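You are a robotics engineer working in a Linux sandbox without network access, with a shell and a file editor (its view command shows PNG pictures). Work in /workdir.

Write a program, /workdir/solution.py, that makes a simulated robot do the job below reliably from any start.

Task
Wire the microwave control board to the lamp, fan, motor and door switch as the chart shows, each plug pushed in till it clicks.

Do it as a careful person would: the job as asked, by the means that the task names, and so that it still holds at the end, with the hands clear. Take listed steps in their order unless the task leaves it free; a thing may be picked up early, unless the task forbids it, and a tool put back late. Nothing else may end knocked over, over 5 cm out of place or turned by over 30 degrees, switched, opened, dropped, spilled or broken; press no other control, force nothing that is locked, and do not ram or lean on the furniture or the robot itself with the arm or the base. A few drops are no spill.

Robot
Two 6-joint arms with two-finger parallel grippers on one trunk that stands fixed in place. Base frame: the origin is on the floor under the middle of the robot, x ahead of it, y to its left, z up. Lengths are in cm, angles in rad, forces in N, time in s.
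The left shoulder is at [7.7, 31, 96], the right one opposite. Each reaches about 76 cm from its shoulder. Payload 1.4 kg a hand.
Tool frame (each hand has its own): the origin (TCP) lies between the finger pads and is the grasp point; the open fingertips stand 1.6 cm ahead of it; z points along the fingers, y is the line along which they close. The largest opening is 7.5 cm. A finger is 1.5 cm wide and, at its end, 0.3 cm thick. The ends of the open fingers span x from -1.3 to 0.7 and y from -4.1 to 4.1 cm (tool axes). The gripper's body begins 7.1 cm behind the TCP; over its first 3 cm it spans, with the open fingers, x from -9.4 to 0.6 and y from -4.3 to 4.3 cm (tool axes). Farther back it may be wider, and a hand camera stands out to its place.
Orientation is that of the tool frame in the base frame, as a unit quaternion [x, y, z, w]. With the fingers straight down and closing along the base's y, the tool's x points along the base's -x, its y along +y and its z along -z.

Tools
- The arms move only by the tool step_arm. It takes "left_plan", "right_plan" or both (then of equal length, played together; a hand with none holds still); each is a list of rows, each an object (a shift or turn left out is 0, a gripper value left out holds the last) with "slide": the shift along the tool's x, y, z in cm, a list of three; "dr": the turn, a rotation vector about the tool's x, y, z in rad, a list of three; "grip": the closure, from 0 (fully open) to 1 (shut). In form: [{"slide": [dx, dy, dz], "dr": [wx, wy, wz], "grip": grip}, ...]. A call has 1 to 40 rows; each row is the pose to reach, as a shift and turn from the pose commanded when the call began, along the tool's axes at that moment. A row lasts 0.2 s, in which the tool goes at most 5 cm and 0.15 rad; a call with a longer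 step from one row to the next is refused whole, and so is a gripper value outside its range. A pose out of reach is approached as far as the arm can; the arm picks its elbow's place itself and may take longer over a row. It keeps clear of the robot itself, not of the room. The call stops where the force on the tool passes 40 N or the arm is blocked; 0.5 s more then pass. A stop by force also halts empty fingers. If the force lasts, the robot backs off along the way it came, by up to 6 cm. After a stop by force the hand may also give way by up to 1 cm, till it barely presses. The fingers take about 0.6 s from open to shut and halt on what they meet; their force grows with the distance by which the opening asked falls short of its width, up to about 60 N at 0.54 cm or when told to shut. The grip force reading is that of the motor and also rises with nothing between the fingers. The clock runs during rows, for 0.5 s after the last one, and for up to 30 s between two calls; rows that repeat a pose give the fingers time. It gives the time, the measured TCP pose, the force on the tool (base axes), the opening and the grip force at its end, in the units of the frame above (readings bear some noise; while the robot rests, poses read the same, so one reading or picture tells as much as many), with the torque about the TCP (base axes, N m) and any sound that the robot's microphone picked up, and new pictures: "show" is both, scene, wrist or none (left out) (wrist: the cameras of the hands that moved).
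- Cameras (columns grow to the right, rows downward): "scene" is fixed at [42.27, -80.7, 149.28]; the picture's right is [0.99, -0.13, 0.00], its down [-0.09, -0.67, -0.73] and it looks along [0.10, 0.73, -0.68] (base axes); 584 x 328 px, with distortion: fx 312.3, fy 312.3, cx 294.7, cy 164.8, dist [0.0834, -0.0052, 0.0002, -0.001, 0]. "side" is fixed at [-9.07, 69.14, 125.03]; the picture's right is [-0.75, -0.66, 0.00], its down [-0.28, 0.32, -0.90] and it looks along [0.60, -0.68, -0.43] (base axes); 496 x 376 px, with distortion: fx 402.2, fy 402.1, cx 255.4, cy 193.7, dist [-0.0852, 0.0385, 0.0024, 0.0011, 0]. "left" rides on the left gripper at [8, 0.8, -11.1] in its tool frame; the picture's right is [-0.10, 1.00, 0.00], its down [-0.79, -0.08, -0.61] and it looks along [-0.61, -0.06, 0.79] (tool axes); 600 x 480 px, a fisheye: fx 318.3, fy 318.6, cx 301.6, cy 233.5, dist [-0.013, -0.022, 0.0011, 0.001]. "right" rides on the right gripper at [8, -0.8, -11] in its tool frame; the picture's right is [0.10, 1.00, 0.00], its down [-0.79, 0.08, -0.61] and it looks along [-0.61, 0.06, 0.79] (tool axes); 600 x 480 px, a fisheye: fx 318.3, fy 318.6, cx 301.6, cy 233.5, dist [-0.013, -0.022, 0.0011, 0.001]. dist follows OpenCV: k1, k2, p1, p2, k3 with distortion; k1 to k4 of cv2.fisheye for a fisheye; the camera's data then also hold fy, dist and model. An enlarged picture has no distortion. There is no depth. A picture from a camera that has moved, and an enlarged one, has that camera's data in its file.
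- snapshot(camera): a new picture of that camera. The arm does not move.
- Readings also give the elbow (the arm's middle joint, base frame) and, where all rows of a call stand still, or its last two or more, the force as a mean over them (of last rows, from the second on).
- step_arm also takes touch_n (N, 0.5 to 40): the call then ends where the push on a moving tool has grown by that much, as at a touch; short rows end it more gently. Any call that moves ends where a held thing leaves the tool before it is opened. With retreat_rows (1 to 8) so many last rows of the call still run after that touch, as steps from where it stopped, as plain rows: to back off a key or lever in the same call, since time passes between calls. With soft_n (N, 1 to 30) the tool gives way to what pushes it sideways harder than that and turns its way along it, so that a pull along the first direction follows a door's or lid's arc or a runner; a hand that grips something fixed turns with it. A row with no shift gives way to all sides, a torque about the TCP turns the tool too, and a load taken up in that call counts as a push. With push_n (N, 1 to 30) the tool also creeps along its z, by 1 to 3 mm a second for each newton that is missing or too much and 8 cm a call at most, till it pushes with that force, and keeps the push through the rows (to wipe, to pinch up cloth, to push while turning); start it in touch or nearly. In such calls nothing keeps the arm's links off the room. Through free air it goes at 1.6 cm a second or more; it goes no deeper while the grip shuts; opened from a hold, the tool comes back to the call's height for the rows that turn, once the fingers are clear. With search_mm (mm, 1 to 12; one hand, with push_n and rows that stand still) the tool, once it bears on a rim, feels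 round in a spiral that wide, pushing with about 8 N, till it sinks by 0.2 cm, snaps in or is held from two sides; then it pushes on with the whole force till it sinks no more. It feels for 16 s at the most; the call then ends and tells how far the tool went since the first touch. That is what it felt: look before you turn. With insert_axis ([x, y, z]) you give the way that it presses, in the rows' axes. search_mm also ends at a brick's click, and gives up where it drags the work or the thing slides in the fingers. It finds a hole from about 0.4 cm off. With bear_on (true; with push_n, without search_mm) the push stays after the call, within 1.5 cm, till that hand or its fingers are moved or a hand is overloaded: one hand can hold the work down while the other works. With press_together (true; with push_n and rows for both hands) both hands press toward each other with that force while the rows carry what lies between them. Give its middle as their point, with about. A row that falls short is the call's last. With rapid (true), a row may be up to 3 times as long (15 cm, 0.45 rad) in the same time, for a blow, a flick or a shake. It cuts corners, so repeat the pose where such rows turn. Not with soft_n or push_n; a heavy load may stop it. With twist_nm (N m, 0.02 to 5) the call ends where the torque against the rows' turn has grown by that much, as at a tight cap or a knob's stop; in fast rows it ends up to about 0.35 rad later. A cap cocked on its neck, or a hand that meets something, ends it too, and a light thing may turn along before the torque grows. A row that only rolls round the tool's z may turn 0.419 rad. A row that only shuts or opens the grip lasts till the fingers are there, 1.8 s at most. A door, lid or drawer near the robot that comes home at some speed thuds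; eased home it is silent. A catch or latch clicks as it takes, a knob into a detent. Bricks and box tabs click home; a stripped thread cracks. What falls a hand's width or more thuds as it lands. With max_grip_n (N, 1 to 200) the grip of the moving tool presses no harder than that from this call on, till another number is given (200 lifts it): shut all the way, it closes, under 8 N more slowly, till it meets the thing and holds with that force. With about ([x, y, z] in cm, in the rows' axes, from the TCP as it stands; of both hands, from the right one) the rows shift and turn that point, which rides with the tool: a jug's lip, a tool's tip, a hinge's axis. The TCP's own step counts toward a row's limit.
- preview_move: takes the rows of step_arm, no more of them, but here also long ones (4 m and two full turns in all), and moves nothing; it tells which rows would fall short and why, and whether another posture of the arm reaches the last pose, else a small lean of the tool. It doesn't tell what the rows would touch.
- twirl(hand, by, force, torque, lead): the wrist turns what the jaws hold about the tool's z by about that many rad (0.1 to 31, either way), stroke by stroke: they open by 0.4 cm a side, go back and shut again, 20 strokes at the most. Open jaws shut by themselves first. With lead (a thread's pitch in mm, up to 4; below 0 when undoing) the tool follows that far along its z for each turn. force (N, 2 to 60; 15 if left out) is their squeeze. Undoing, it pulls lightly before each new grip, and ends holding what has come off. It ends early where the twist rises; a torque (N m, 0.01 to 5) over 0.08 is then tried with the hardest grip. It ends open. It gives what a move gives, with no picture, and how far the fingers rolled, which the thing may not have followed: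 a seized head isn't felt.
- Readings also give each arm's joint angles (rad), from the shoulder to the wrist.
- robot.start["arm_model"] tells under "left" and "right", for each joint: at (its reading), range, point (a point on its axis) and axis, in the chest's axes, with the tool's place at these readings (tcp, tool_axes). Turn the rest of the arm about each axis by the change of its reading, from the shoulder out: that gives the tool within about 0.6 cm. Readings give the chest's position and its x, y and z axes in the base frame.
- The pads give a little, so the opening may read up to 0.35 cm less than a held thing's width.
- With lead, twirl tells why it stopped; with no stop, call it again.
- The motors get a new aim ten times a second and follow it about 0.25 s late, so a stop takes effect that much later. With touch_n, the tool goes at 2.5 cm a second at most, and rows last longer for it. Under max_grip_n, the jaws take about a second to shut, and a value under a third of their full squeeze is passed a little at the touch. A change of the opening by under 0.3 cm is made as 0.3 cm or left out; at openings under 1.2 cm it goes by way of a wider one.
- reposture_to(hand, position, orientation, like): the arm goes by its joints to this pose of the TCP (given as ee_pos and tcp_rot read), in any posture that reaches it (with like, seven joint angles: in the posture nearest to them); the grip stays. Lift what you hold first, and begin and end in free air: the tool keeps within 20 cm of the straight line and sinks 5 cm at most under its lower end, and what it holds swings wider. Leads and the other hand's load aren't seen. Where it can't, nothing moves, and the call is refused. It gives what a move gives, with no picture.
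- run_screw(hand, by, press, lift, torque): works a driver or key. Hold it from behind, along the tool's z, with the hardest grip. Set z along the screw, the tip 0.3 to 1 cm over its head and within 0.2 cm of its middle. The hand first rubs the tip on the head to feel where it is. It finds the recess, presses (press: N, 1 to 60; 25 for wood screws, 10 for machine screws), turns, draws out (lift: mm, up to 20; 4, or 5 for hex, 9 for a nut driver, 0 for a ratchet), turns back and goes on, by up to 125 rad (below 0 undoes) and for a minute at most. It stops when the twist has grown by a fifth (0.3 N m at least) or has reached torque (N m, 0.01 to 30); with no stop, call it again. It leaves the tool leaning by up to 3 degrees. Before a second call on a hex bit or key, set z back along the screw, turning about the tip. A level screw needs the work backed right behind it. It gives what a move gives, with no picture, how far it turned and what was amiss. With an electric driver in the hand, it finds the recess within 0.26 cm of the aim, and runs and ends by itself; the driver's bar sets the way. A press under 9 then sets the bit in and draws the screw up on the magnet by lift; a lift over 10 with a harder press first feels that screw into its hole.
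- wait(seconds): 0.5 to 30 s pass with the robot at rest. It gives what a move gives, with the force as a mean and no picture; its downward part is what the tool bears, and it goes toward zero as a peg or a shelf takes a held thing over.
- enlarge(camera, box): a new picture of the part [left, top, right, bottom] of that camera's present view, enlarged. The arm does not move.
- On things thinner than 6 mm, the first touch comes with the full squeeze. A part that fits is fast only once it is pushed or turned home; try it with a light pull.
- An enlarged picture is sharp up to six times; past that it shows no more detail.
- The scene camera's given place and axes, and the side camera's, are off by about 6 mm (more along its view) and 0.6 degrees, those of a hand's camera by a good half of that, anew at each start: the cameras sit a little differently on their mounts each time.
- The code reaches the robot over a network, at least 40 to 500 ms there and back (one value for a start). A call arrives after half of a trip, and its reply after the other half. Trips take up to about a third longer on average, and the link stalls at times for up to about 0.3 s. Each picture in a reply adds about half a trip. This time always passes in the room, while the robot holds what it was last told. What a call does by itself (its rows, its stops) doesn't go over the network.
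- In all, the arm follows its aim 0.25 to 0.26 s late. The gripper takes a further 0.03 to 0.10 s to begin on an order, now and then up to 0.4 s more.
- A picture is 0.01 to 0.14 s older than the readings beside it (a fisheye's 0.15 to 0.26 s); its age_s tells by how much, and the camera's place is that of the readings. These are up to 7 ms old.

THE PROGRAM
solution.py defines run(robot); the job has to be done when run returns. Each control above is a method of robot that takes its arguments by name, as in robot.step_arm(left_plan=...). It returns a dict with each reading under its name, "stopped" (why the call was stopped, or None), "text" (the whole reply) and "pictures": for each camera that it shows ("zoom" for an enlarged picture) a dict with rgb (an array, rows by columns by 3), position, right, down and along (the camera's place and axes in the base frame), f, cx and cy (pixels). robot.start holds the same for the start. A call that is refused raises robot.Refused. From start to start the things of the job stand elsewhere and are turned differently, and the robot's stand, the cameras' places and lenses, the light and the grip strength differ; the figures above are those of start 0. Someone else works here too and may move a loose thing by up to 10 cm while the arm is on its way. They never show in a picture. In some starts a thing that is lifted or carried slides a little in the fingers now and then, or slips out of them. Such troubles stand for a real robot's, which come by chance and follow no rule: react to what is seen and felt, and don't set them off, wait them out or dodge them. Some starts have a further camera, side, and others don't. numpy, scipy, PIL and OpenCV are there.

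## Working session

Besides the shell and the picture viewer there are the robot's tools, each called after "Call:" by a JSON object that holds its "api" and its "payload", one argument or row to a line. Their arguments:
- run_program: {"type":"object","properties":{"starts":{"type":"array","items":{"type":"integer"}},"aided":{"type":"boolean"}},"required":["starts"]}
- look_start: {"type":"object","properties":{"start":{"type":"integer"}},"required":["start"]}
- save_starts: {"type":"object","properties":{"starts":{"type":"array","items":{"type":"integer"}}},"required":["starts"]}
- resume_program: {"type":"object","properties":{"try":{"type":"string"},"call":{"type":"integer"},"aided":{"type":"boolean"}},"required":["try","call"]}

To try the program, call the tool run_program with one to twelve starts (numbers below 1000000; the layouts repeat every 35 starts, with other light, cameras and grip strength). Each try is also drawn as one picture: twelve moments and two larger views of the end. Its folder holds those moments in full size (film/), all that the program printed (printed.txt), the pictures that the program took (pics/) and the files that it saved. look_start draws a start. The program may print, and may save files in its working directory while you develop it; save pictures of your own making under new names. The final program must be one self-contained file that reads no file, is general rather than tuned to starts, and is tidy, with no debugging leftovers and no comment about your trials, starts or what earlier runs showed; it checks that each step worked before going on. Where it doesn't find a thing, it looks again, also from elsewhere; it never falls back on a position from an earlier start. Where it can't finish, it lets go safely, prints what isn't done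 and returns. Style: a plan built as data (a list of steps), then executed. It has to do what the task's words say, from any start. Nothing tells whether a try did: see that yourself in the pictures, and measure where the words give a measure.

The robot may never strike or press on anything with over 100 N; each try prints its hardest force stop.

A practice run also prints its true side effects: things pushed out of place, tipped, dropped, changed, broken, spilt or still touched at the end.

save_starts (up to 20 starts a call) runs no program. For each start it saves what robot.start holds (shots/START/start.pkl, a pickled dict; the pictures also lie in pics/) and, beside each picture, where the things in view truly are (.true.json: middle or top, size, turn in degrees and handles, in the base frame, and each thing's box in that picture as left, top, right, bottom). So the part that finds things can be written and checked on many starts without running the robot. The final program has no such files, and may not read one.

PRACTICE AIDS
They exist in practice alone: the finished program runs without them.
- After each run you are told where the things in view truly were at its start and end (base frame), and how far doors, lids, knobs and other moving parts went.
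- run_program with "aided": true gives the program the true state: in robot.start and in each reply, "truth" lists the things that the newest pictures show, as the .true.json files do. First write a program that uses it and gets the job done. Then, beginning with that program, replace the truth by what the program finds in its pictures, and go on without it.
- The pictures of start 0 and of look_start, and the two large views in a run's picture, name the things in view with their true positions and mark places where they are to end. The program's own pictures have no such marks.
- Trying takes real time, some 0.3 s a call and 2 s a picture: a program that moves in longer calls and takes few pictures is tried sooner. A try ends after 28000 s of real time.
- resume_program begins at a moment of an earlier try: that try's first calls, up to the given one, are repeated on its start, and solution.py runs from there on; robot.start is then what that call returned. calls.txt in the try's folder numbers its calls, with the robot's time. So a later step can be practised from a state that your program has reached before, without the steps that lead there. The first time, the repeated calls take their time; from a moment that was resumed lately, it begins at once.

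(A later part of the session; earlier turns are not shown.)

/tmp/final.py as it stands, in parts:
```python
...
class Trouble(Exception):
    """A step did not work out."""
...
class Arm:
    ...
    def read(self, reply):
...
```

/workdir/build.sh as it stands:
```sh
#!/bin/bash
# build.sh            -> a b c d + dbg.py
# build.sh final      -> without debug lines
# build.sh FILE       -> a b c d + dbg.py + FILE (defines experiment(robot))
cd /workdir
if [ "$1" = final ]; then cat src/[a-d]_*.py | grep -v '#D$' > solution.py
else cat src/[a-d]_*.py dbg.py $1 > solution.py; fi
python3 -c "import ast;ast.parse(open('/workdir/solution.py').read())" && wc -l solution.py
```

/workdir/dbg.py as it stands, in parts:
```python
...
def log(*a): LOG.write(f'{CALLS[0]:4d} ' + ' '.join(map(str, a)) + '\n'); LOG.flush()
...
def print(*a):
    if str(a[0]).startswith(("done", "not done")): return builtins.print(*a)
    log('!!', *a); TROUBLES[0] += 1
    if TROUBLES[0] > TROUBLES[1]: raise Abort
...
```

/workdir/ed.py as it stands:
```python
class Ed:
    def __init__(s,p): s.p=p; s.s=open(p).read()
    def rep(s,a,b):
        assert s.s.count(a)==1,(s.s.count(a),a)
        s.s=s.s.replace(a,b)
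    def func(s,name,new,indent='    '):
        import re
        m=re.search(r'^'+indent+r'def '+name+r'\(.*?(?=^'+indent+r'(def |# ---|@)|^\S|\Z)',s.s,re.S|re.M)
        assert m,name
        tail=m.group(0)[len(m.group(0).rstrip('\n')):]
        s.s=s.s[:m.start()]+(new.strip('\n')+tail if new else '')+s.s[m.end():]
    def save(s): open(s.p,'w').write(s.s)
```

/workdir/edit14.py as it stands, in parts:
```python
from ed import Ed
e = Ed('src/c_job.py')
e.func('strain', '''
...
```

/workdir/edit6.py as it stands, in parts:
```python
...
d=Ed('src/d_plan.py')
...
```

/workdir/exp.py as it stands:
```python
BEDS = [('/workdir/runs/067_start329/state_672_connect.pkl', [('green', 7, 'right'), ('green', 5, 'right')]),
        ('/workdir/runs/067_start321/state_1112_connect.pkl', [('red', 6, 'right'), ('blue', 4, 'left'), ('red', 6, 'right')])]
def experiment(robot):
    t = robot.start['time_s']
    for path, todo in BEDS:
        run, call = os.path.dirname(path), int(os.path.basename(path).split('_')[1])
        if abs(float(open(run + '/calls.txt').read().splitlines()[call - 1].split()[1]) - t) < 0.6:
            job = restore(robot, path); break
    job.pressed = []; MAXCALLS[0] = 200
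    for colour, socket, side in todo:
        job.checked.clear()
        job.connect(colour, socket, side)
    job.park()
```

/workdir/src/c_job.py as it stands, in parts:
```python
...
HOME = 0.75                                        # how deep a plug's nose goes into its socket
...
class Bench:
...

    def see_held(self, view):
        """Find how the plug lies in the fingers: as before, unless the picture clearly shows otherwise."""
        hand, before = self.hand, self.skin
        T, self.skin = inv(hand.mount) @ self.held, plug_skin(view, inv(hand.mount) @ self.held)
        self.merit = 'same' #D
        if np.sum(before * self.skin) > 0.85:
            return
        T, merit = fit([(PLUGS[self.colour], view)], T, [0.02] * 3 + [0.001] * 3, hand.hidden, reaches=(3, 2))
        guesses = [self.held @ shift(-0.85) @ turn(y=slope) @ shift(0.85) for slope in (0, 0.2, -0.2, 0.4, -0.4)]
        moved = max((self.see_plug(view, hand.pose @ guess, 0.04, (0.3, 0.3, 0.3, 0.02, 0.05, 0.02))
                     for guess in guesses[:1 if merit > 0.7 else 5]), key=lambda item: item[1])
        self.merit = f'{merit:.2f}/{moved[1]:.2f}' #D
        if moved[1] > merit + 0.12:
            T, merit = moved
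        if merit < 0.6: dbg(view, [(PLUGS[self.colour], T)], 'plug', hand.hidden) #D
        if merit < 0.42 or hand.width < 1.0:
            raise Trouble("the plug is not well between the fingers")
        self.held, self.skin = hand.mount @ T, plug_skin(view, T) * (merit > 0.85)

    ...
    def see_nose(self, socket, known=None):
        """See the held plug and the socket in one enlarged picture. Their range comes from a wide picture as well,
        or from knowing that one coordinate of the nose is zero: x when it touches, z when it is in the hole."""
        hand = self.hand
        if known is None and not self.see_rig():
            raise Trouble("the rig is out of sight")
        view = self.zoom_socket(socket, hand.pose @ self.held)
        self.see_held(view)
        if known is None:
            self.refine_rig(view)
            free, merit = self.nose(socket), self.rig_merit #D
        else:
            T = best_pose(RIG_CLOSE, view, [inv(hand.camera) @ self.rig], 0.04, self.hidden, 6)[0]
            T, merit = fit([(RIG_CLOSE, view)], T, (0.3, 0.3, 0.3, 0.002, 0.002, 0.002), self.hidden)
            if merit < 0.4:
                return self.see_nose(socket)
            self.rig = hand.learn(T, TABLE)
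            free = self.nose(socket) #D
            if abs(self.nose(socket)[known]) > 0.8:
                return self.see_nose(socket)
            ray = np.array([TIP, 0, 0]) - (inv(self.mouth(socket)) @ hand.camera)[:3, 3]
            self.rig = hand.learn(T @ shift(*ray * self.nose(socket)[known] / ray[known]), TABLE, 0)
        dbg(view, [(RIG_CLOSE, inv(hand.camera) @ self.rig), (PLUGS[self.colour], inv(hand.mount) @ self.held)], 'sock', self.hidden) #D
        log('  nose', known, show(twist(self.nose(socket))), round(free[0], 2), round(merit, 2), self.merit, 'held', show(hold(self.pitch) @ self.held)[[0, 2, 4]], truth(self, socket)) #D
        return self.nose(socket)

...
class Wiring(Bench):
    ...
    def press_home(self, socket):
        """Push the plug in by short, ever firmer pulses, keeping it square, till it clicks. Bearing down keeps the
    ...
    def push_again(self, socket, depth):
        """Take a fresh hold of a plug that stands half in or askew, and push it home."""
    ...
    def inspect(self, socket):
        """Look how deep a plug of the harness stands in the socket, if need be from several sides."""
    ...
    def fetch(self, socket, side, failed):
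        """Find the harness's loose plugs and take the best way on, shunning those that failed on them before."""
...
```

View /workdir/m1.png

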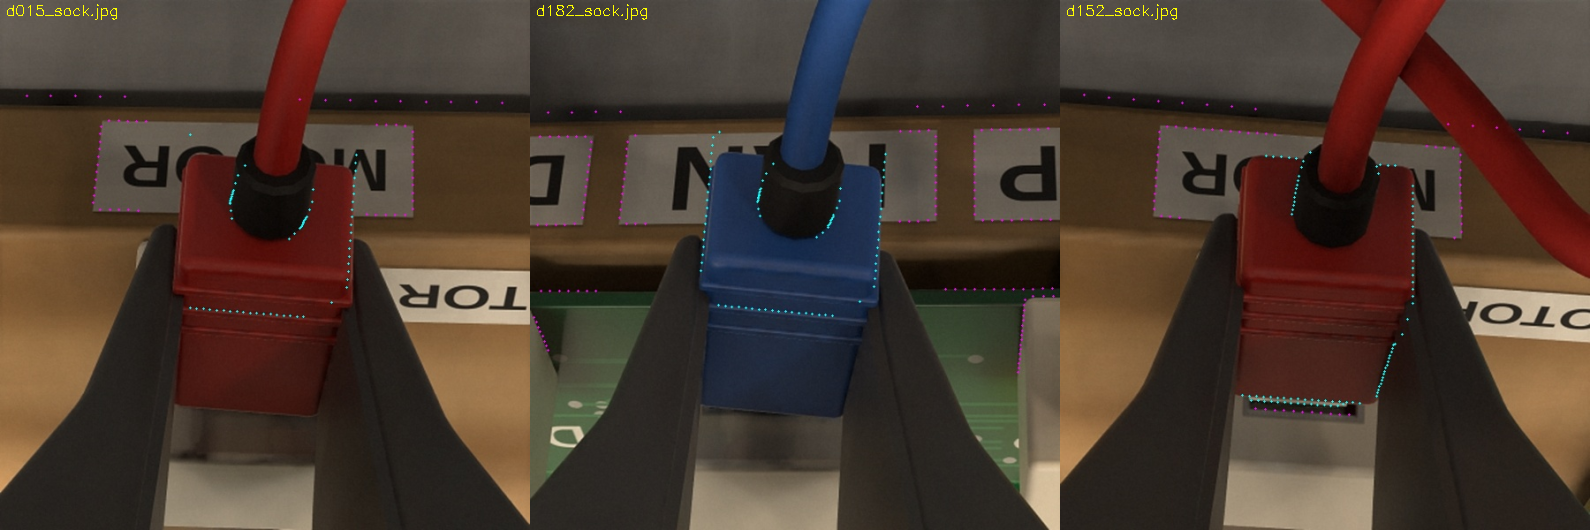

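View /workdir/m.png

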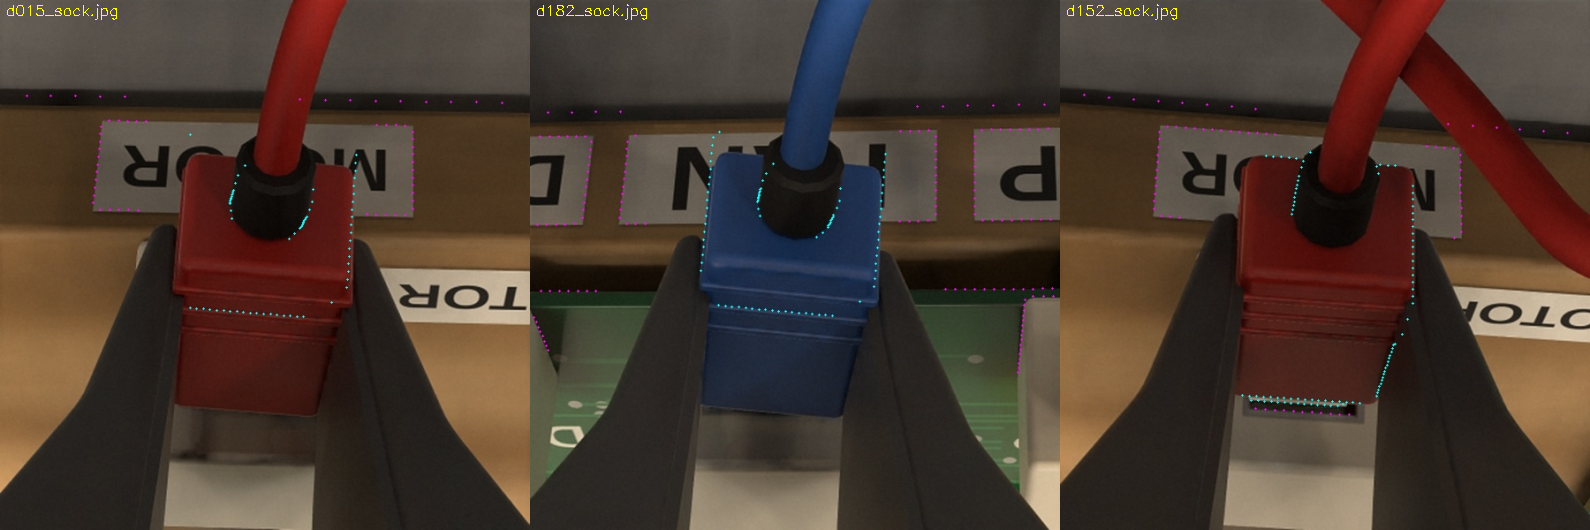

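```bash
cd /workdir && python3 - <<'EOF'
from ed import Ed
e=Ed('src/c_job.py')
e.rep('''    def see_held(self, view):
        """Find how the plug lies in the fingers: as before, unless the picture clearly shows otherwise."""''',
'''    def see_held(self, view, seated=False):
        """Find how the plug lies in the fingers: as before, unless the picture clearly shows otherwise. One that
        stands in a socket can't have tipped."""''')
e.rep('''guesses[:1 if merit > 0.7 else 5]''','''guesses[:1 if seated or merit > 0.7 else 5]''')
e.rep('''        self.see_held(view)
        if known is None:''','''        self.see_held(view, socket in self.filled)
        if known is None:''')
e.rep('''            self.see_nose(socket)
            self.press_home(socket)
        finally:''','''            _, aside, up, _, slope, _ = self.see_nose(socket)
            if norm((aside, up)) > 0.45 or abs(slope) > 0.2:
                raise Trouble("the plug isn't held in line with its socket")
            self.press_home(socket)
        finally:''')
e.save()
EOF
python3 names.py | tail -2; ./build.sh exp.py
for f in runs/0[3-6]*_start*/log.txt; do grep -A3 -E "socket [0-7] -?[0-9]" $f | grep -q " down 4" && echo $f; done
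```

```text
attrs undefined set()
long lines [] lines 1720
1853 solution.py
runs/037_start182/log.txt
runs/038_start204/log.txt
runs/048_start265/log.txt
runs/048_start273/log.txt
runs/051_start314/log.txt
runs/068_start321/log.txt
```

Call:
{"api": "resume_program", "payload": {
  "try": "067_start321",
  "call": 1112
}}

```text
start 321: the program ran to its end; ended at 1911 s after 61 calls; force stops 0; side effects: none; picture: runs/069_start321/film.png
truly, at the start (base frame, cm): yellow harness lead middle [59.8, 33.2, 74.2]; yellow harness plug middle [70.5, 31.9, 74.6], turned -110.0 degrees; yellow harness plug middle [68.8, 27.4, 74.6], turned -110.0 degrees; blue harness lead middle [65.7, 35.2, 74.5]; blue harness plug middle [75.4, 38.8, 74.6], turned -75.0 degrees; blue harness plug middle [76.6, 34.2, 74.6], turned -76.0 degrees; red harness lead middle [47.8, -38.5, 74.2]; red harness plug middle [57.7, -42.6, 74.6], turned -126.0 degrees; red harness plug middle [54.9, -46.5, 74.6], turned -126.0 degrees; green harness lead middle [52.3, -31.9, 74.2]; green harness plug middle [62.9, -29.8, 74.6], turned -91.0 degrees; green harness plug middle [62.7, -34.6, 74.6], turned -91.0 degrees
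truly, at the end (base frame, cm): yellow harness lead middle [38.2, 6.9, 76.4]; yellow harness plug middle [46.5, -1.3, 77.6], turned -86.0 degrees; yellow harness plug middle [44.9, 17.1, 77.6], turned -83.0 degrees; blue harness lead middle [37.2, 2.5, 76.4]; blue harness plug middle [46.9, -5.1, 77.6], turned -87.0 degrees; blue harness plug middle [45.5, 9.7, 77.6], turned -84.0 degrees; red harness lead middle [39.2, -7.4, 76.9]; red harness plug middle [47.9, -16.2, 77.6], turned -85.0 degrees; red harness plug middle [46.2, 2.4, 77.6], turned -84.0 degrees; green harness lead middle [40.9, -16.0, 76.3]; green harness plug middle [47.2, -9.0, 77.6], turned -84.0 degrees; green harness plug middle [48.6, -23.7, 77.6], turned -86.0 degrees
in 8 calls 61 troubles 0
```

```bash
cd /workdir; cut -c1-200 runs/069_*/log.txt | grep -v " rig \["
```

```text
   2 ==== connect ('red', 6, 'right') 0 cpu 1 02:25:51
   5   socket 6 0.59 0.16 painted 1.0 merit 0.77 0.78 
   8   down 4 [ 48.08 -15.96  -3.8 ] [ 0. -3.] miss [ 0.18  0.2  -4.3  -0.   -0.   -7.1 ] 0.78 0
  10   down 1.2 [ 48.06 -15.92  -3.8 ] [ 1. -3.] miss [ 0.06  0.07 -1.05  0.1  -0.1  -0.5 ] 0.83 0
  12   down 0 [ 48.04 -15.93  -3.8 ] [ 1. -3.] miss [ 0.    0.03  0.04  0.1  -0.1  -0.5 ] 0.81 0
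  13   gripped 1.4
  15   nose None [ 0.62 -0.07  0.02  0.   -2.7  -6.4 ] 0.62 0.78 0.57/0.76 held [-0.02  0.08 -2.7 ] 
  16   pulse 25 [-0.   1.4  3.2]  [ 1.02 -0.22  0.14 -0.1   0.7   1.7 ]
  17   nose 2 [ 0.81  0.01 -0.    0.1   1.7   2.2 ] 0.86 0.76 0.76/0.76 held [-0.01  0.07 -2.7 ] 
  18   pulse 28 [-0.1  0.5  2.1]  [ 0.83 -0.    0.03  0.1   1.8   1.8 ]
  19   nose 2 [ 0.81  0.01 -0.    0.1   2.    1.8 ] 0.88 0.77 0.76/0.76 held [-0.    0.07 -2.6 ] 
  20   pulse 31 [-0.1 -0.5  1.2]  [ 0.83 -0.    0.    0.5   0.9   1.  ]
  21   nose 2 [0.83 0.   0.   0.5  0.9  1.  ] 0.89 0.78 0.76/0.76 held [-0.    0.07 -2.6 ] 
  27   socket 6 0.85 0.01 painted 1.0 merit 0.79 0.78 
  27 ==== connect ('blue', 4, 'left') 1864 cpu 2 02:26:33
  30   socket 4 0.48 0.25 painted 0.85 merit 0.61 0.8 
  33   down 4 [47.09 -5.   -7.3 ] [ 1. -3.] miss [  0.16   0.26  -4.29   0.1   -0.2  -10.6 ] 0.82 0
  35   down 1.2 [46.96 -4.78 -7.  ] [ 1. -3.] miss [-0.01  0.39 -1.12  0.2  -0.    0.2 ] 0.79 0
  42   down 0 [46.91 -4.75 -7.1 ] [ 1. -3.] miss [-0.08 -0.02  0.08  1.2   0.5  -0.1 ] 0.85 4
  43   gripped 1.41
  45   nose None [  0.51  -0.06   0.01  -0.5   -2.3  -10.4 ] 0.51 0.87 0.59/0.76 held [-0.09  0.07 -1.8 ] 
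  46   pulse 25 [0.3 1.2 3.4]  [ 1.02 -0.26  0.11  0.3   0.4   1.7 ]
  47   nose 2 [ 0.74  0.   -0.    0.5   1.1   2.6 ] 0.81 0.89 0.76/0.75 held [-0.09  0.08 -1.8 ] 
  48   pulse 28 [-0.   0.6  2.1]  [ 0.76 -0.01  0.    0.7   1.    2.  ]
  49   nose 2 [ 0.76 -0.01  0.    0.7   0.9   2.  ] 0.78 0.9 0.76/0.76 held [-0.09  0.07 -1.8 ] 
  50   pulse 31 [-0.4  0.2  1.1]  [ 0.78 -0.01  0.01  0.9   0.9   1.  ]
  51   nose 2 [ 0.77 -0.02  0.    0.9   0.7   1.  ] 0.81 0.91 0.75/0.75 held [-0.09  0.08 -1.8 ] 
  57   socket 4 0.82 0.04 painted 1.0 merit 0.84 0.81 
  57 ==== connect ('red', 6, 'right') 1903 cpu 3 02:27:16
  60   socket 6 0.85 0.01 painted 1.0 merit 0.8 0.77 
  61 END {0: 'yellow', 3: 'yellow', 1: 'blue', 4: 'blue', 6: 'red', 2: 'red', 7: 'green', 5: 'green'} 1910 cpu 3 02:27:20
```

```bash
cd /workdir && for r in 037_start182 038_start204 048_start265 048_start273 051_start314; do echo "== $r"; awk '/socket [0-7] -?[0-9]/{buf=$0; n=0; next} buf&&/ down 4/&&n<3{print buf; c=12; buf=""} {n++} /====/{buf=""} c>0&&!/ rig \[/{print; c--}' runs/$r/log.txt | cut -c1-150; done; echo; cat runs/0[3-6]*_start*/log.txt | grep '!!' | sed 's/^ *[0-9]* !! //; s/row [0-9]*/row N/; s/left\|right/X/g' | cut -c1-110 | sort | uniq -c | sort -rn
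```

```text
== 037_start182
 360   socket 2 0.62 -0.02 painted 1.0 merit 0.78 0.82 
 363   down 4 [44.49  7.82  5.9 ] [ 2. -1.] miss [ 0.15  0.23 -4.09  0.1   0.    1.3 ] 0.76 0
 365   down 1.2 [44.47  7.78  5.9 ] [ 1. -1.] miss [ 0.03  0.09 -1.18  0.2  -0.1   0.3 ] 0.8 0
 367   down 0 [44.42  7.79  6.2 ] [ 1. -1.] miss [-0.03  0.07 -0.02  0.2  -0.1   0.5 ] 0.79 0
 368   gripped 1.38
 370   nose None [ 0.66 -0.01 -0.03 -0.1  -0.    0.5 ] 0.66 0.86 0.73/0.84 held [-0.03 -0.02 -0.1 ] 
 371   pulse 25 [ 0.   0.  -0.3] heard: snap [ 1.07  0.15  0.16 -0.2  -0.4   0.7 ]
 379   remote yellow 23.0 False True
 379 ==== connect {'colour': 'yellow', 'socket': 0, 'side': 'left'} 474 cpu 18 19:27:38
 382   spot [49.79 38.12 74.66] 0.98 [ 50.17  37.82  74.87   0.3    1.3  -28.2 ]
 383   spot [49.11 32.36 74.66] 0.99 [ 49.56  32.19  74.86   0.     1.6  -26.9 ]
 383  take insert left [ 49.68  32.17 -26.9 ] [-0.  2.] (0.44, False)
 386   down 4 [ 49.49  31.96 -27.4 ] [0. 2.] miss [-0.12 -0.39 -3.88 -0.1   0.2  -0.7 ] 1.0 0
== 038_start204
 224   socket 4 0.54 0.12 painted 1.0 merit 0.84 0.75 
 227   down 4 [50.01 -3.8  -5.6 ] [-1. -0.] miss [ 0.13 -0.22 -4.36 -0.2   0.1  -5.1 ] 0.69 0
 229   down 1.2 [49.75 -3.59 -5.3 ] [-0.  1.] miss [-0.14  0.01 -1.25 -0.2   0.1  -0.2 ] 0.79 0
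 232   down 0 [49.68 -3.51 -5.3 ] [-0.  1.] miss [ 0.01  0.04  0.1  -0.1  -0.    0.1 ] 0.82 1
 233   gripped 1.4
 235   nose None [ 0.6  -0.04 -0.04 -0.1   0.1  -4.6 ] 0.6 0.78 0.75/0.79 held [ 0.03  0.12 -0.  ] 
 236   pulse 25 [ 0.  -0.   2.3] heard: snap [ 1.25 -0.32  0.12 -0.7  -0.5   0.5 ]
 244   remote green 16.3 False True
 244 ==== connect {'colour': 'green', 'socket': 7, 'side': 'right'} 357 cpu 18 19:50:10
 247   spot [ 52.5  -34.95  74.66] 0.94 [ 53.23 -34.73  74.48  -0.2   -0.2   11.8 ]
 248   spot [ 51.72 -30.09  74.66] 1.0 [ 52.25 -29.97  74.41  -1.2   -0.5   12.2 ]
 248  take insert right [ 52.1  -30.01  12.2 ] [-1. -0.] (0.44, False)
 251   down 4 [ 52.07 -29.8   11.9 ] [ 0. -0.] miss [ 0.06  0.11 -3.95 -0.1  -0.1  -0.4 ] 1.0 0
== 048_start265
 436   socket 4 0.55 0.05 painted 1.0 merit 0.81 0.8 
 439   down 4 [45.67  6.69 -6.4 ] [1. 1.] miss [ 0.06  0.27 -4.18  0.1   0.   -1.  ] 0.83 0
 441   down 1.2 [45.56  6.6  -6.8 ] [1. 1.] miss [-0.05 -0.11 -1.18 -0.1  -0.1  -0.5 ] 0.81 0
 444   down 0 [45.5   6.54 -6.8 ] [1. 1.] miss [-0.   -0.09  0.08  0.1  -0.2   0.  ] 0.81 1
 445   gripped 1.4
 447   nose None [ 0.42  0.07  0.01  0.3   1.8  -1.9 ] 0.42 0.83 0.73/0.86 held [-0.08  0.14  1.9 ] 
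 448   pulse 25 [-0.1 -0.9  0.9] heard: snap [ 0.94  0.13  0.14 -1.   -0.5   1.2 ]
 454 ==== connect {'colour': 'yellow', 'socket': 0, 'side': 'left'} 642 cpu 40 21:58:45
 457 ==== connect {'colour': 'blue', 'socket': 1, 'side': 'left'} 646 cpu 40 21:58:49
 460 ==== connect {'colour': 'red', 'socket': 2, 'side': 'right'} 649 cpu 40 21:58:53
 463 ==== connect {'colour': 'yellow', 'socket': 3, 'side': 'left'} 651 cpu 41 21:58:56
 466 ==== connect {'colour': 'blue', 'socket': 4, 'side': 'left'} 654 cpu 41 21:59:00
 466 ==== connect {'colour': 'green', 'socket': 5, 'side': 'right'} 654 cpu 41 21:59:00
== 048_start273
 723   socket 2 0.49 0.03 painted 1.0 merit 0.62 0.7 
 726   down 4 [49.48 18.59  6.2 ] [1. 0.] miss [ 0.06  0.04 -4.34  0.2  -0.2  -0.9 ] 0.75 0
 728   down 1.2 [49.36 18.59  6.1 ] [1. 0.] miss [-0.19  0.05 -1.31 -0.1   0.1  -0.3 ] 0.8 0
 730   down 0 [49.3  18.58  6.2 ] [ 0. -0.] miss [-0.13  0.   -0.08  0.3   0.   -0.  ] 0.73 0
 731   gripped 1.4
 733   nose None [ 0.55 -0.01 -0.04 -0.3  -0.2  -1.2 ] 0.55 0.79 0.76/0.84 held [-0.13 -0.09  0.  ] 
 734   pulse 25 [0.1 0.1 0.6] heard: snap [ 1.09 -0.02  0.06 -0.7  -0.9   0.5 ]
 740 ==== connect {'colour': 'yellow', 'socket': 3, 'side': 'left'} 982 cpu 49 22:06:32
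 743 ==== connect {'colour': 'blue', 'socket': 4, 'side': 'left'} 984 cpu 49 22:06:36
 746 ==== connect {'colour': 'green', 'socket': 5, 'side': 'right'} 986 cpu 49 22:06:39
 749 ==== connect {'colour': 'red', 'socket': 6, 'side': 'right'} 988 cpu 49 22:06:42
 752 ==== connect {'colour': 'green', 'socket': 7, 'side': 'right'} 990 cpu 50 22:06:45
 756 ==== connect {'colour': 'yellow', 'socket': 0, 'side': 'left'} 998 cpu 50 22:06:51
== 051_start314
 462   socket 2 0.63 -0.11 painted 1.0 merit 0.8 0.78 
 465   down 4 [46.25  6.4  14.4 ] [-0. -1.] miss [ 0.35  0.   -4.09 -0.1  -0.1   4.5 ] 0.74 0
 467   down 1.2 [46.14  6.38 14.5 ] [-0.  0.] miss [-0.   -0.2  -1.09 -0.1  -0.4   0.3 ] 0.81 0
 470   down 0 [46.11  6.34 14.9 ] [-0.  0.] miss [-0.02 -0.02 -0.    1.1  -0.9   0.2 ] 0.8 1
 471   gripped 1.4
 473   nose None [ 0.7   0.05 -0.07 -1.1  -0.6   4.  ] 0.7 0.82 0.78/0.77 held [-0.    0.03 -0.9 ] 
 474   pulse 25 [ 0.5  0.3 -2. ] heard: snap [ 1.18  0.25  0.12  0.1  -0.3   0.1 ]
 480 ==== connect {'colour': 'yellow', 'socket': 3, 'side': 'left'} 690 cpu 31 23:20:03
 483 ==== connect {'colour': 'blue', 'socket': 4, 'side': 'left'} 693 cpu 31 23:20:07
 486 ==== connect {'colour': 'green', 'socket': 5, 'side': 'right'} 696 cpu 31 23:20:11
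 489 ==== connect {'colour': 'red', 'socket': 6, 'side': 'right'} 699 cpu 32 23:20:14
 493 ==== connect {'colour': 'green', 'socket': 7, 'side': 'right'} 708 cpu 33 23:20:21
 496 ==== connect {'colour': 'yellow', 'socket': 0, 'side': 'left'} 712 cpu 33 23:20:25

     15 setback (advance): the plug isn't where it was
     10 yellow harness: the load doesn't follow
      9 setback (advance): the plug has slid in the fingers
      9 blue harness: the lead is out of reach
      7 yellow harness: there is no free place for the plug
      5 setback (advance): there is no free place for the plug
      5 setback (advance): the lead is out of reach
      5 setback (advance): the hand doesn't get down to the plug
      4 green harness: the load doesn't follow
      3 setback (advance): the X arm stopped in row N (X hand): the held thing X the tool; the commanded pose is now t
      3 green harness: the plug isn't where it was
      3 green harness: the hand doesn't get down to the plug
      3 blue harness: the plug has slid in the fingers
      2 yellow harness: the lead isn't where it was
      2 step failed (connect): the red plug doesn't get home
      2 red harness: the rig is out of sight
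      2 green harness: the lead isn't where it was
      2 green harness: the lead is out of reach
      2 None harness: the load doesn't follow
      1 yellow harness: the plug has slid in the fingers
      1 yellow harness: the hand doesn't get down to the plug
      1 yellow harness: the X arm stopped in row N (X hand): the held thing X the tool; the commanded pose is now the 
      1 step failed (connect): the green plug doesn't get home
      1 setback (swing): the load doesn't follow
      1 setback (advance): the rig is out of sight
      1 setback (advance): the plug is not well between the fingers
      1 setback (advance): the plug doesn't find the hole
      1 setback (advance): the fingers didn't close on the plug
      1 setback (advance): the fingers caught more than the lead
      1 setback (advance): the X arm stopped in row N (X hand): the arm was blocked (hand on the robot's body); the co
      1 red harness: the plug isn't where it was
      1 red harness: the plug has slid in the fingers
      1 red harness: the lead isn't where it was
      1 not done: the red plug is not home in socket 3 from the X
      1 green harness: the plug has slid in the fingers
      1 green harness: the fingers didn't close on the plug
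      1 green harness: the X arm stopped in row N (X hand): the held thing X the tool; the commanded pose is now the m
      1 green harness: the X arm can't reach there
      1 blue harness: the rig is out of sight
      1 blue harness: the plug isn't where it was
```

```bash
cd /workdir && for a in "037_start182 340 360" "038_start204 200 224" "048_start265 410 436" "048_start273 700 723" "051_start314 395 462"; do set -- $a; echo "== $1"; awk -v a=$2 -v b=$3 '$1>=a && $1<=b' runs/$1/log.txt | grep -E "pulse|nose 2|socket|\*\*|!!|====" | cut -c1-130 | tail -14; done; python3 - <<'EOF'
import glob,re
n=0
for f in sorted(glob.glob('/workdir/runs/0[3-9]*_start*/log.txt')):
    run=f.split('/')[3]; L=open(f).read().splitlines()
    if int(run[:3])<36 or not any('mount' in l for l in L[:5]): continue
    last=None
    for l in L:
        if ' pulse ' in l: last=l
        elif last and re.search(r'socket \d -?[\d.]+ ',l):
            n+=1
            if 'snap' not in last: print(run,last[:60],'|',l[:50])
            last=None
print(n)
EOF
```

```text
== 037_start182
 340   pulse 31 [ 0.6 -0.7  0.1]  [ 0.63 -0.01  0.03  0.4  -0.3   0.1 ]
 341   nose 2 [ 0.63 -0.    0.    0.4  -0.4   0.1 ] 0.73 0.59 same held [ 0.    0.03 -9.4 ] 
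 342   pulse 34 [ 0.5 -0.5  0.1]  [ 0.61 -0.02 -0.04  0.2   0.2   0.  ]
 343   nose 2 [ 0.63 -0.    0.    0.2  -0.1   0.  ] 0.71 0.58 same held [ 0.    0.03 -9.4 ] 
 344   pulse 34 [ 0.4 -0.5  0. ]  [0.62 0.02 0.02 0.   0.2  0.1 ]
 345   nose 2 [ 0.61 -0.01  0.   -0.    0.1   0.1 ] 0.72 0.57 same held [ 0.    0.03 -9.4 ] 
 346   pulse 37 [ 0.4 -0.5 -0. ]  [ 0.64 -0.02  0.01  0.3  -0.2   0.2 ]
 347   nose 2 [ 0.63 -0.    0.    0.3  -0.2   0.1 ] 0.71 0.65 same held [ 0.    0.03 -9.4 ] 
 348   pulse 40 [ 0.2 -0.4 -0.1]  [ 0.68  0.01  0.    0.3  -0.   -0.  ]
 349   nose 2 [ 0.62 -0.01 -0.    0.3   0.2  -0.  ] 0.72 0.57 same held [ 0.    0.03 -9.4 ] 
 356   socket 2 0.61 -0.03 painted 1.0 merit 0.84 0.76 
 360   socket 2 0.62 -0.02 painted 1.0 merit 0.78 0.82 
== 038_start204
 203   pulse 31 [ 0.4  0.2 -0.6]  [ 0.55  0.01 -0.02 -0.    0.6   0.5 ]
 204   nose 2 [ 0.56  0.03  0.   -0.    0.4   0.5 ] 0.65 0.91 same held [-0.17 -0.01 -1.3 ] 
 205   pulse 31 [ 0.4 -0.  -0.9]  [ 0.56  0.04 -0.01 -0.1   0.5   0.3 ]
 206   nose 2 [ 0.56  0.03  0.   -0.1   0.3   0.3 ] 0.64 0.91 same held [-0.17 -0.01 -1.3 ] 
 207   pulse 34 [ 0.4 -0.1 -1. ]  [ 0.57  0.02  0.01 -0.    0.4   0.3 ]
 208   nose 2 [ 0.56  0.03  0.   -0.1   0.2   0.3 ] 0.64 0.91 same held [-0.17 -0.01 -1.3 ] 
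 209   pulse 34 [ 0.5 -0.3 -1.2]  [ 0.57  0.03 -0.    0.1   0.6   0.2 ]
 210   nose 2 [0.54 0.03 0.   0.2  0.4  0.2 ] 0.63 0.91 same held [-0.17 -0.01 -1.3 ] 
 211   pulse 37 [ 0.4 -0.4 -1.3]  [ 0.53  0.01  0.02 -0.1  -0.1  -0.2 ]
 212   nose 2 [ 0.55  0.03  0.   -0.1  -0.2  -0.2 ] 0.61 0.91 same held [-0.17 -0.01 -1.3 ] 
 213   pulse 40 [ 0.4 -0.3 -1.2]  [ 0.55  0.05 -0.   -0.1   0.1  -0.  ]
 214   nose 2 [ 0.54  0.03  0.   -0.   -0.   -0.  ] 0.61 0.91 same held [-0.17 -0.01 -1.3 ] 
 220   socket 4 0.56 0.14 painted 1.0 merit 0.77 0.78 
 224   socket 4 0.54 0.12 painted 1.0 merit 0.84 0.75 
== 048_start265
 418   pulse 31 [ 0.3  0.2 -0.5]  [ 0.48  0.07  0.01 -0.2   0.3   0.7 ]
 419   nose 2 [ 0.48  0.08  0.   -0.2   0.2   0.7 ] 0.54 0.91 same held [-0.39  0.09  0.8 ] 
 420   pulse 31 [ 0.4  0.1 -0.8]  [ 0.49  0.08 -0.   -0.1   0.3   0.6 ]
 421   nose 2 [ 0.47  0.08 -0.   -0.1   0.2   0.6 ] 0.53 0.91 same held [-0.39  0.09  0.8 ] 
 422   pulse 34 [ 0.5  0.  -1.1]  [ 0.47  0.09  0.01 -0.1   0.3   0.5 ]
 423   nose 2 [ 0.46  0.08  0.   -0.1   0.2   0.5 ] 0.51 0.91 same held [-0.39  0.09  0.8 ] 
 424   pulse 34 [ 0.5 -0.1 -1.4]  [ 0.46  0.09  0.01 -0.1   0.3   0.3 ]
 425   nose 2 [ 0.46  0.08  0.   -0.1   0.2   0.3 ] 0.5 0.92 same held [-0.39  0.09  0.8 ] 
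 426   pulse 37 [ 0.6 -0.2 -1.5]  [ 0.45  0.08 -0.01 -0.1   0.3   0.1 ]
 427   nose 2 [ 0.46  0.09  0.   -0.1   0.2   0.1 ] 0.49 0.9 same held [-0.39  0.09  0.8 ] 
 428 **  step_arm stopped in row 8 (left hand): the arm was blocked (hand on something outside); the commanded pose is now the mea
 429   pulse 40 [ 0.6 -0.3 -1.5]  [ 0.26  0.04 -0.09 -0.    0.6   0.  ]
 430   nose 2 [ 0.46  0.08  0.   -0.    0.1   0.3 ] 0.48 0.89 same held [-0.39  0.09  0.8 ] 
 436   socket 4 0.55 0.05 painted 1.0 merit 0.81 0.8 
== 048_start273
 705   nose 2 [ 0.52  0.05 -0.    0.1   0.3   0.3 ] 0.57 0.87 same held [-0.06 -0.11  2.6 ] 
 706   pulse 31 [ 0.   0.5 -0.3]  [ 0.51  0.05 -0.   -0.2   0.5   0.2 ]
 707   nose 2 [ 0.51  0.04  0.   -0.2   0.5   0.2 ] 0.56 0.87 same held [-0.06 -0.11  2.6 ] 
 708   pulse 31 [ 0.1  0.3 -0.4]  [ 0.51  0.03 -0.   -0.1   0.5   0.1 ]
 709   nose 2 [ 0.51  0.04  0.   -0.2   0.5   0.1 ] 0.57 0.88 same held [-0.06 -0.11  2.6 ] 
 710   pulse 34 [ 0.2  0.  -0.4]  [ 0.52  0.04  0.   -0.1   0.6   0.  ]
 711   nose 2 [ 0.51  0.04  0.   -0.2   0.6   0.  ] 0.57 0.87 same held [-0.06 -0.11  2.6 ] 
 712   pulse 34 [ 0.3 -0.2 -0.5]  [ 0.51  0.04 -0.   -0.1   0.6  -0.  ]
 713   nose 2 [ 0.51  0.04 -0.   -0.1   0.5  -0.  ] 0.57 0.87 same held [-0.06 -0.11  2.6 ] 
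 714   pulse 37 [ 0.3 -0.5 -0.5]  [ 0.51  0.04  0.   -0.1   0.5  -0.  ]
 715   nose 2 [ 0.5   0.04 -0.   -0.1   0.4  -0.1 ] 0.57 0.87 same held [-0.06 -0.11  2.6 ] 
 716   pulse 40 [ 0.4 -0.7 -0.4]  [ 0.5   0.04 -0.   -0.    0.5  -0.1 ]
 717   nose 2 [ 0.5   0.04  0.   -0.    0.4  -0.1 ] 0.57 0.87 same held [-0.06 -0.11  2.6 ] 
 723   socket 2 0.49 0.03 painted 1.0 merit 0.62 0.7 
== 051_start314
 406   pulse 25 [-0.   0.5 -0.1] heard: snap [ 0.84  0.01  0.11 -0.2  -0.5   0.7 ]
 412   socket 1 0.8 0.0 painted 1.0 merit 0.79 0.69 
 412 ==== connect {'colour': 'blue', 'socket': 4, 'side': 'left'} 595 cpu 25 23:17:43
 447   pulse 25 [ 0.1  0.2 -0.1] heard: snap [ 0.84  0.05  0.05 -0.8  -0.9   0.9 ]
 453   socket 4 0.75 0.13 painted 1.0 merit 0.76 0.81 
 453 ==== connect {'colour': 'yellow', 'socket': 0, 'side': 'left'} 654 cpu 29 23:19:12
 456   socket 0 0.8 -0.01 painted 1.0 merit 0.78 0.77 
 456 ==== connect {'colour': 'blue', 'socket': 1, 'side': 'left'} 658 cpu 30 23:19:19
 459   socket 1 0.75 -0.0 painted 1.0 merit 0.82 0.71 
 459 ==== connect {'colour': 'red', 'socket': 2, 'side': 'right'} 662 cpu 30 23:19:24
 462   socket 2 0.63 -0.11 painted 1.0 merit 0.8 0.78 
036_start150  189   pulse 25 [-0.   0.1  0.1]  [ 0.61  0.09 -0.02  0.3  - |  195   socket 6 0.78 0.01 painted 1.0 merit 0.81 0
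036_start167  297   pulse 28 [0.1 0.  0.2]  [ 0.59 -0.02 -0.09 -0.4  -0.2 |  303   socket 0 0.74 0.01 painted 1.0 merit 0.82 0
037_start182  348   pulse 40 [ 0.2 -0.4 -0.1]  [ 0.68  0.01  0.    0.3  - |  356   socket 2 0.61 -0.03 painted 1.0 merit 0.84 
038_start204  213   pulse 40 [ 0.4 -0.3 -1.2]  [ 0.55  0.05 -0.   -0.1    |  220   socket 4 0.56 0.14 painted 1.0 merit 0.77 0
048_start265  429   pulse 40 [ 0.6 -0.3 -1.5]  [ 0.26  0.04 -0.09 -0.     |  436   socket 4 0.55 0.05 painted 1.0 merit 0.81 0
048_start273  716   pulse 40 [ 0.4 -0.7 -0.4]  [ 0.5   0.04 -0.   -0.     |  723   socket 2 0.49 0.03 painted 1.0 merit 0.62 0
051_start306  186   pulse 28 [-0.1  0.  -0.3]  [ 0.58  0.13 -0.11  0.2  - |  192   socket 7 0.72 -0.04 painted 1.0 merit 0.87 
051_start314  166   pulse 40 [-0.1 -0.8  0.1]  [ 0.64 -0.07 -0.01 -0.   - |  173   socket 2 0.67 -0.07 painted 1.0 merit 0.79 
663
```

```bash
cd /workdir && for a in "036_start150 184 196" "036_start167 290 304" "051_start306 180 193" "051_start314 148 174"; do set -- $a; echo "== $1"; awk -v a=$2 -v b=$3 '$1>=a && $1<=b' runs/$1/log.txt | grep -v " rig " | cut -c1-150 | tail -9; done; sed -n 183,192p runs/051_start306/calls.txt; grep -c . runs/051_start306/printed.txt; grep -h "heard" runs/0[3-6]*/log.txt | sed 's/.*heard/heard/; s/\[.*//' | sort | uniq -c
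```

```text
== 036_start150
 185  peck [0. 0.] 4 [-0.24 -0.11  0.  ]
 187   nose 0 [-0.   -0.12  0.16  0.1  -0.1  -0.3 ] 0.15 0.77 same held [ 0.09 -0.08  1.2 ] 
 188 **  step_arm stopped in row 5 (right hand): the force on the tool passed its limit at 40 N (the readings are from after the stop); the commanded 
 189   pulse 25 [-0.   0.1  0.1]  [ 0.61  0.09 -0.02  0.3  -0.6  -0.4 ]
 195   socket 6 0.78 0.01 painted 1.0 merit 0.81 0.79 
 195 ==== connect {'colour': 'red', 'socket': 2, 'side': 'right'} 302 cpu 14 19:02:44
== 036_start167
 291  peck [0. 0.] 2 [-0.15 -0.01  0.04]
 293   nose 0 [-0.   -0.07  0.08 -0.3  -0.4  -0.5 ] 0.18 0.7 same held [-0.14  0.05  0.3 ] 
 294   pulse 25 [0.1 0.2 0.2]  [0.22 0.07 0.11 0.   0.1  0.1 ]
 295   nose 2 [ 0.26  0.04 -0.    0.    0.3   0.1 ] 0.38 0.63 same held [-0.14  0.05  0.3 ] 
 296 **  step_arm stopped in row 4 (left hand): the force on the tool passed its limit at 40 N (the readings are from after the stop); the commanded p
 297   pulse 28 [0.1 0.  0.2]  [ 0.59 -0.02 -0.09 -0.4  -0.2   0.4 ]
 303   socket 0 0.74 0.01 painted 1.0 merit 0.82 0.75 
 303 ==== connect {'colour': 'yellow', 'socket': 3, 'side': 'left'} 498 cpu 34 19:06:06
== 051_start306
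 180  peck [0. 0.] 2 [-0.19 -0.06 -0.  ]
 182   nose 0 [-0.    0.02  0.01  0.1   0.2   0.4 ] 0.2 0.77 same held [-0.17  0.04  1.4 ] 
 183   pulse 25 [-0.  -0.1 -0.2]  [ 0.32 -0.1   0.04  0.1  -0.4  -0.  ]
 184   nose 2 [ 0.25 -0.07 -0.    0.2  -0.2   0.2 ] 0.42 0.7 same held [-0.17  0.04  1.4 ] 
 185 **  step_arm stopped in row 5 (right hand): the force on the tool passed its limit at 40 N (the readings are from after the stop); the commanded 
 186   pulse 28 [-0.1  0.  -0.3]  [ 0.58  0.13 -0.11  0.2  -0.3  -0.1 ]
 192   socket 7 0.72 -0.04 painted 1.0 merit 0.87 0.75 
 192 ==== connect {'colour': 'green', 'socket': 5, 'side': 'right'} 278 cpu 19 23:10:06
== 051_start314
 160   pulse 34 [-0.4 -0.6  0.2]  [ 0.64 -0.06  0.01 -0.1   0.3   0.  ]
 161   nose 2 [ 0.63 -0.06 -0.   -0.1   0.2   0.  ] 0.71 0.89 same held [-0.24  0.04  0.3 ] 
 162   pulse 34 [-0.3 -0.7  0.2]  [ 0.63 -0.05 -0.02 -0.2   0.2   0.1 ]
 163   nose 2 [ 0.63 -0.05  0.   -0.2   0.1   0.1 ] 0.71 0.89 same held [-0.24  0.04  0.3 ] 
 164   pulse 37 [-0.2 -0.8  0.2]  [ 0.64 -0.06  0.01 -0.1   0.1   0.2 ]
 165   nose 2 [ 0.63 -0.05 -0.   -0.2  -0.    0.2 ] 0.71 0.89 same held [-0.24  0.04  0.3 ] 
 166   pulse 40 [-0.1 -0.8  0.1]  [ 0.64 -0.07 -0.01 -0.   -0.    0.2 ]
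 167   nose 2 [ 0.63 -0.05 -0.   -0.1  -0.1   0.2 ] 0.71 0.9 same held [-0.24  0.04  0.3 ] 
 173   socket 2 0.67 -0.07 painted 1.0 merit 0.79 0.81 
183 268.4 s step_arm
184 268.6 s enlarge
185 270.3 s step_arm
186 271.2 s reposture_to
187 272.5 s step_arm
188 273.8 s step_arm
189 276.3 s step_arm
190 278.2 s step_arm
191 278.4 s snapshot
192 278.7 s enlarge
2
      7 heard: pop
      1 heard: pop 
      1 heard: pop, pop
      1 heard: pop, pop 
      4 heard: snap
    753 heard: snap 
      2 heard: thud
```

```bash
cd /workdir && python3 - <<'EOF'
from ed import Ed
e=Ed('src/c_job.py')
e.func('advance','''
    def is_home(self, socket, depth):
        """Whether a plug at that depth is home. One that has clicked gets some leeway if its lead keeps drawing it
        askew. One that hasn't must stand at full depth even after fresh pushes."""
        pushes = self.pressed.count(socket)
        if socket in self.clicked:
            return depth > HOME - min(0.1 + 0.07 * pushes, 0.3)
        return pushes > 1 and depth > HOME - 0.04

    def advance(self, socket, side, failed):
        """Do the next thing that the socket needs. Tells whether its plug was seen to be home."""
        depth = self.inspect(socket) if socket in self.tried else None
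        if depth is None:
            self.tried.discard(socket)
            self.fetch(socket, side, failed)
        elif self.is_home(socket, depth):
            return True
        else:
            self.push_again(socket, depth)
        return False
''')
e.save()
EOF
python3 names.py | tail -2; cp src/*.py old/v9/; ./build.sh
```

```text
attrs undefined set()
long lines [] lines 1726
1846 solution.py
```

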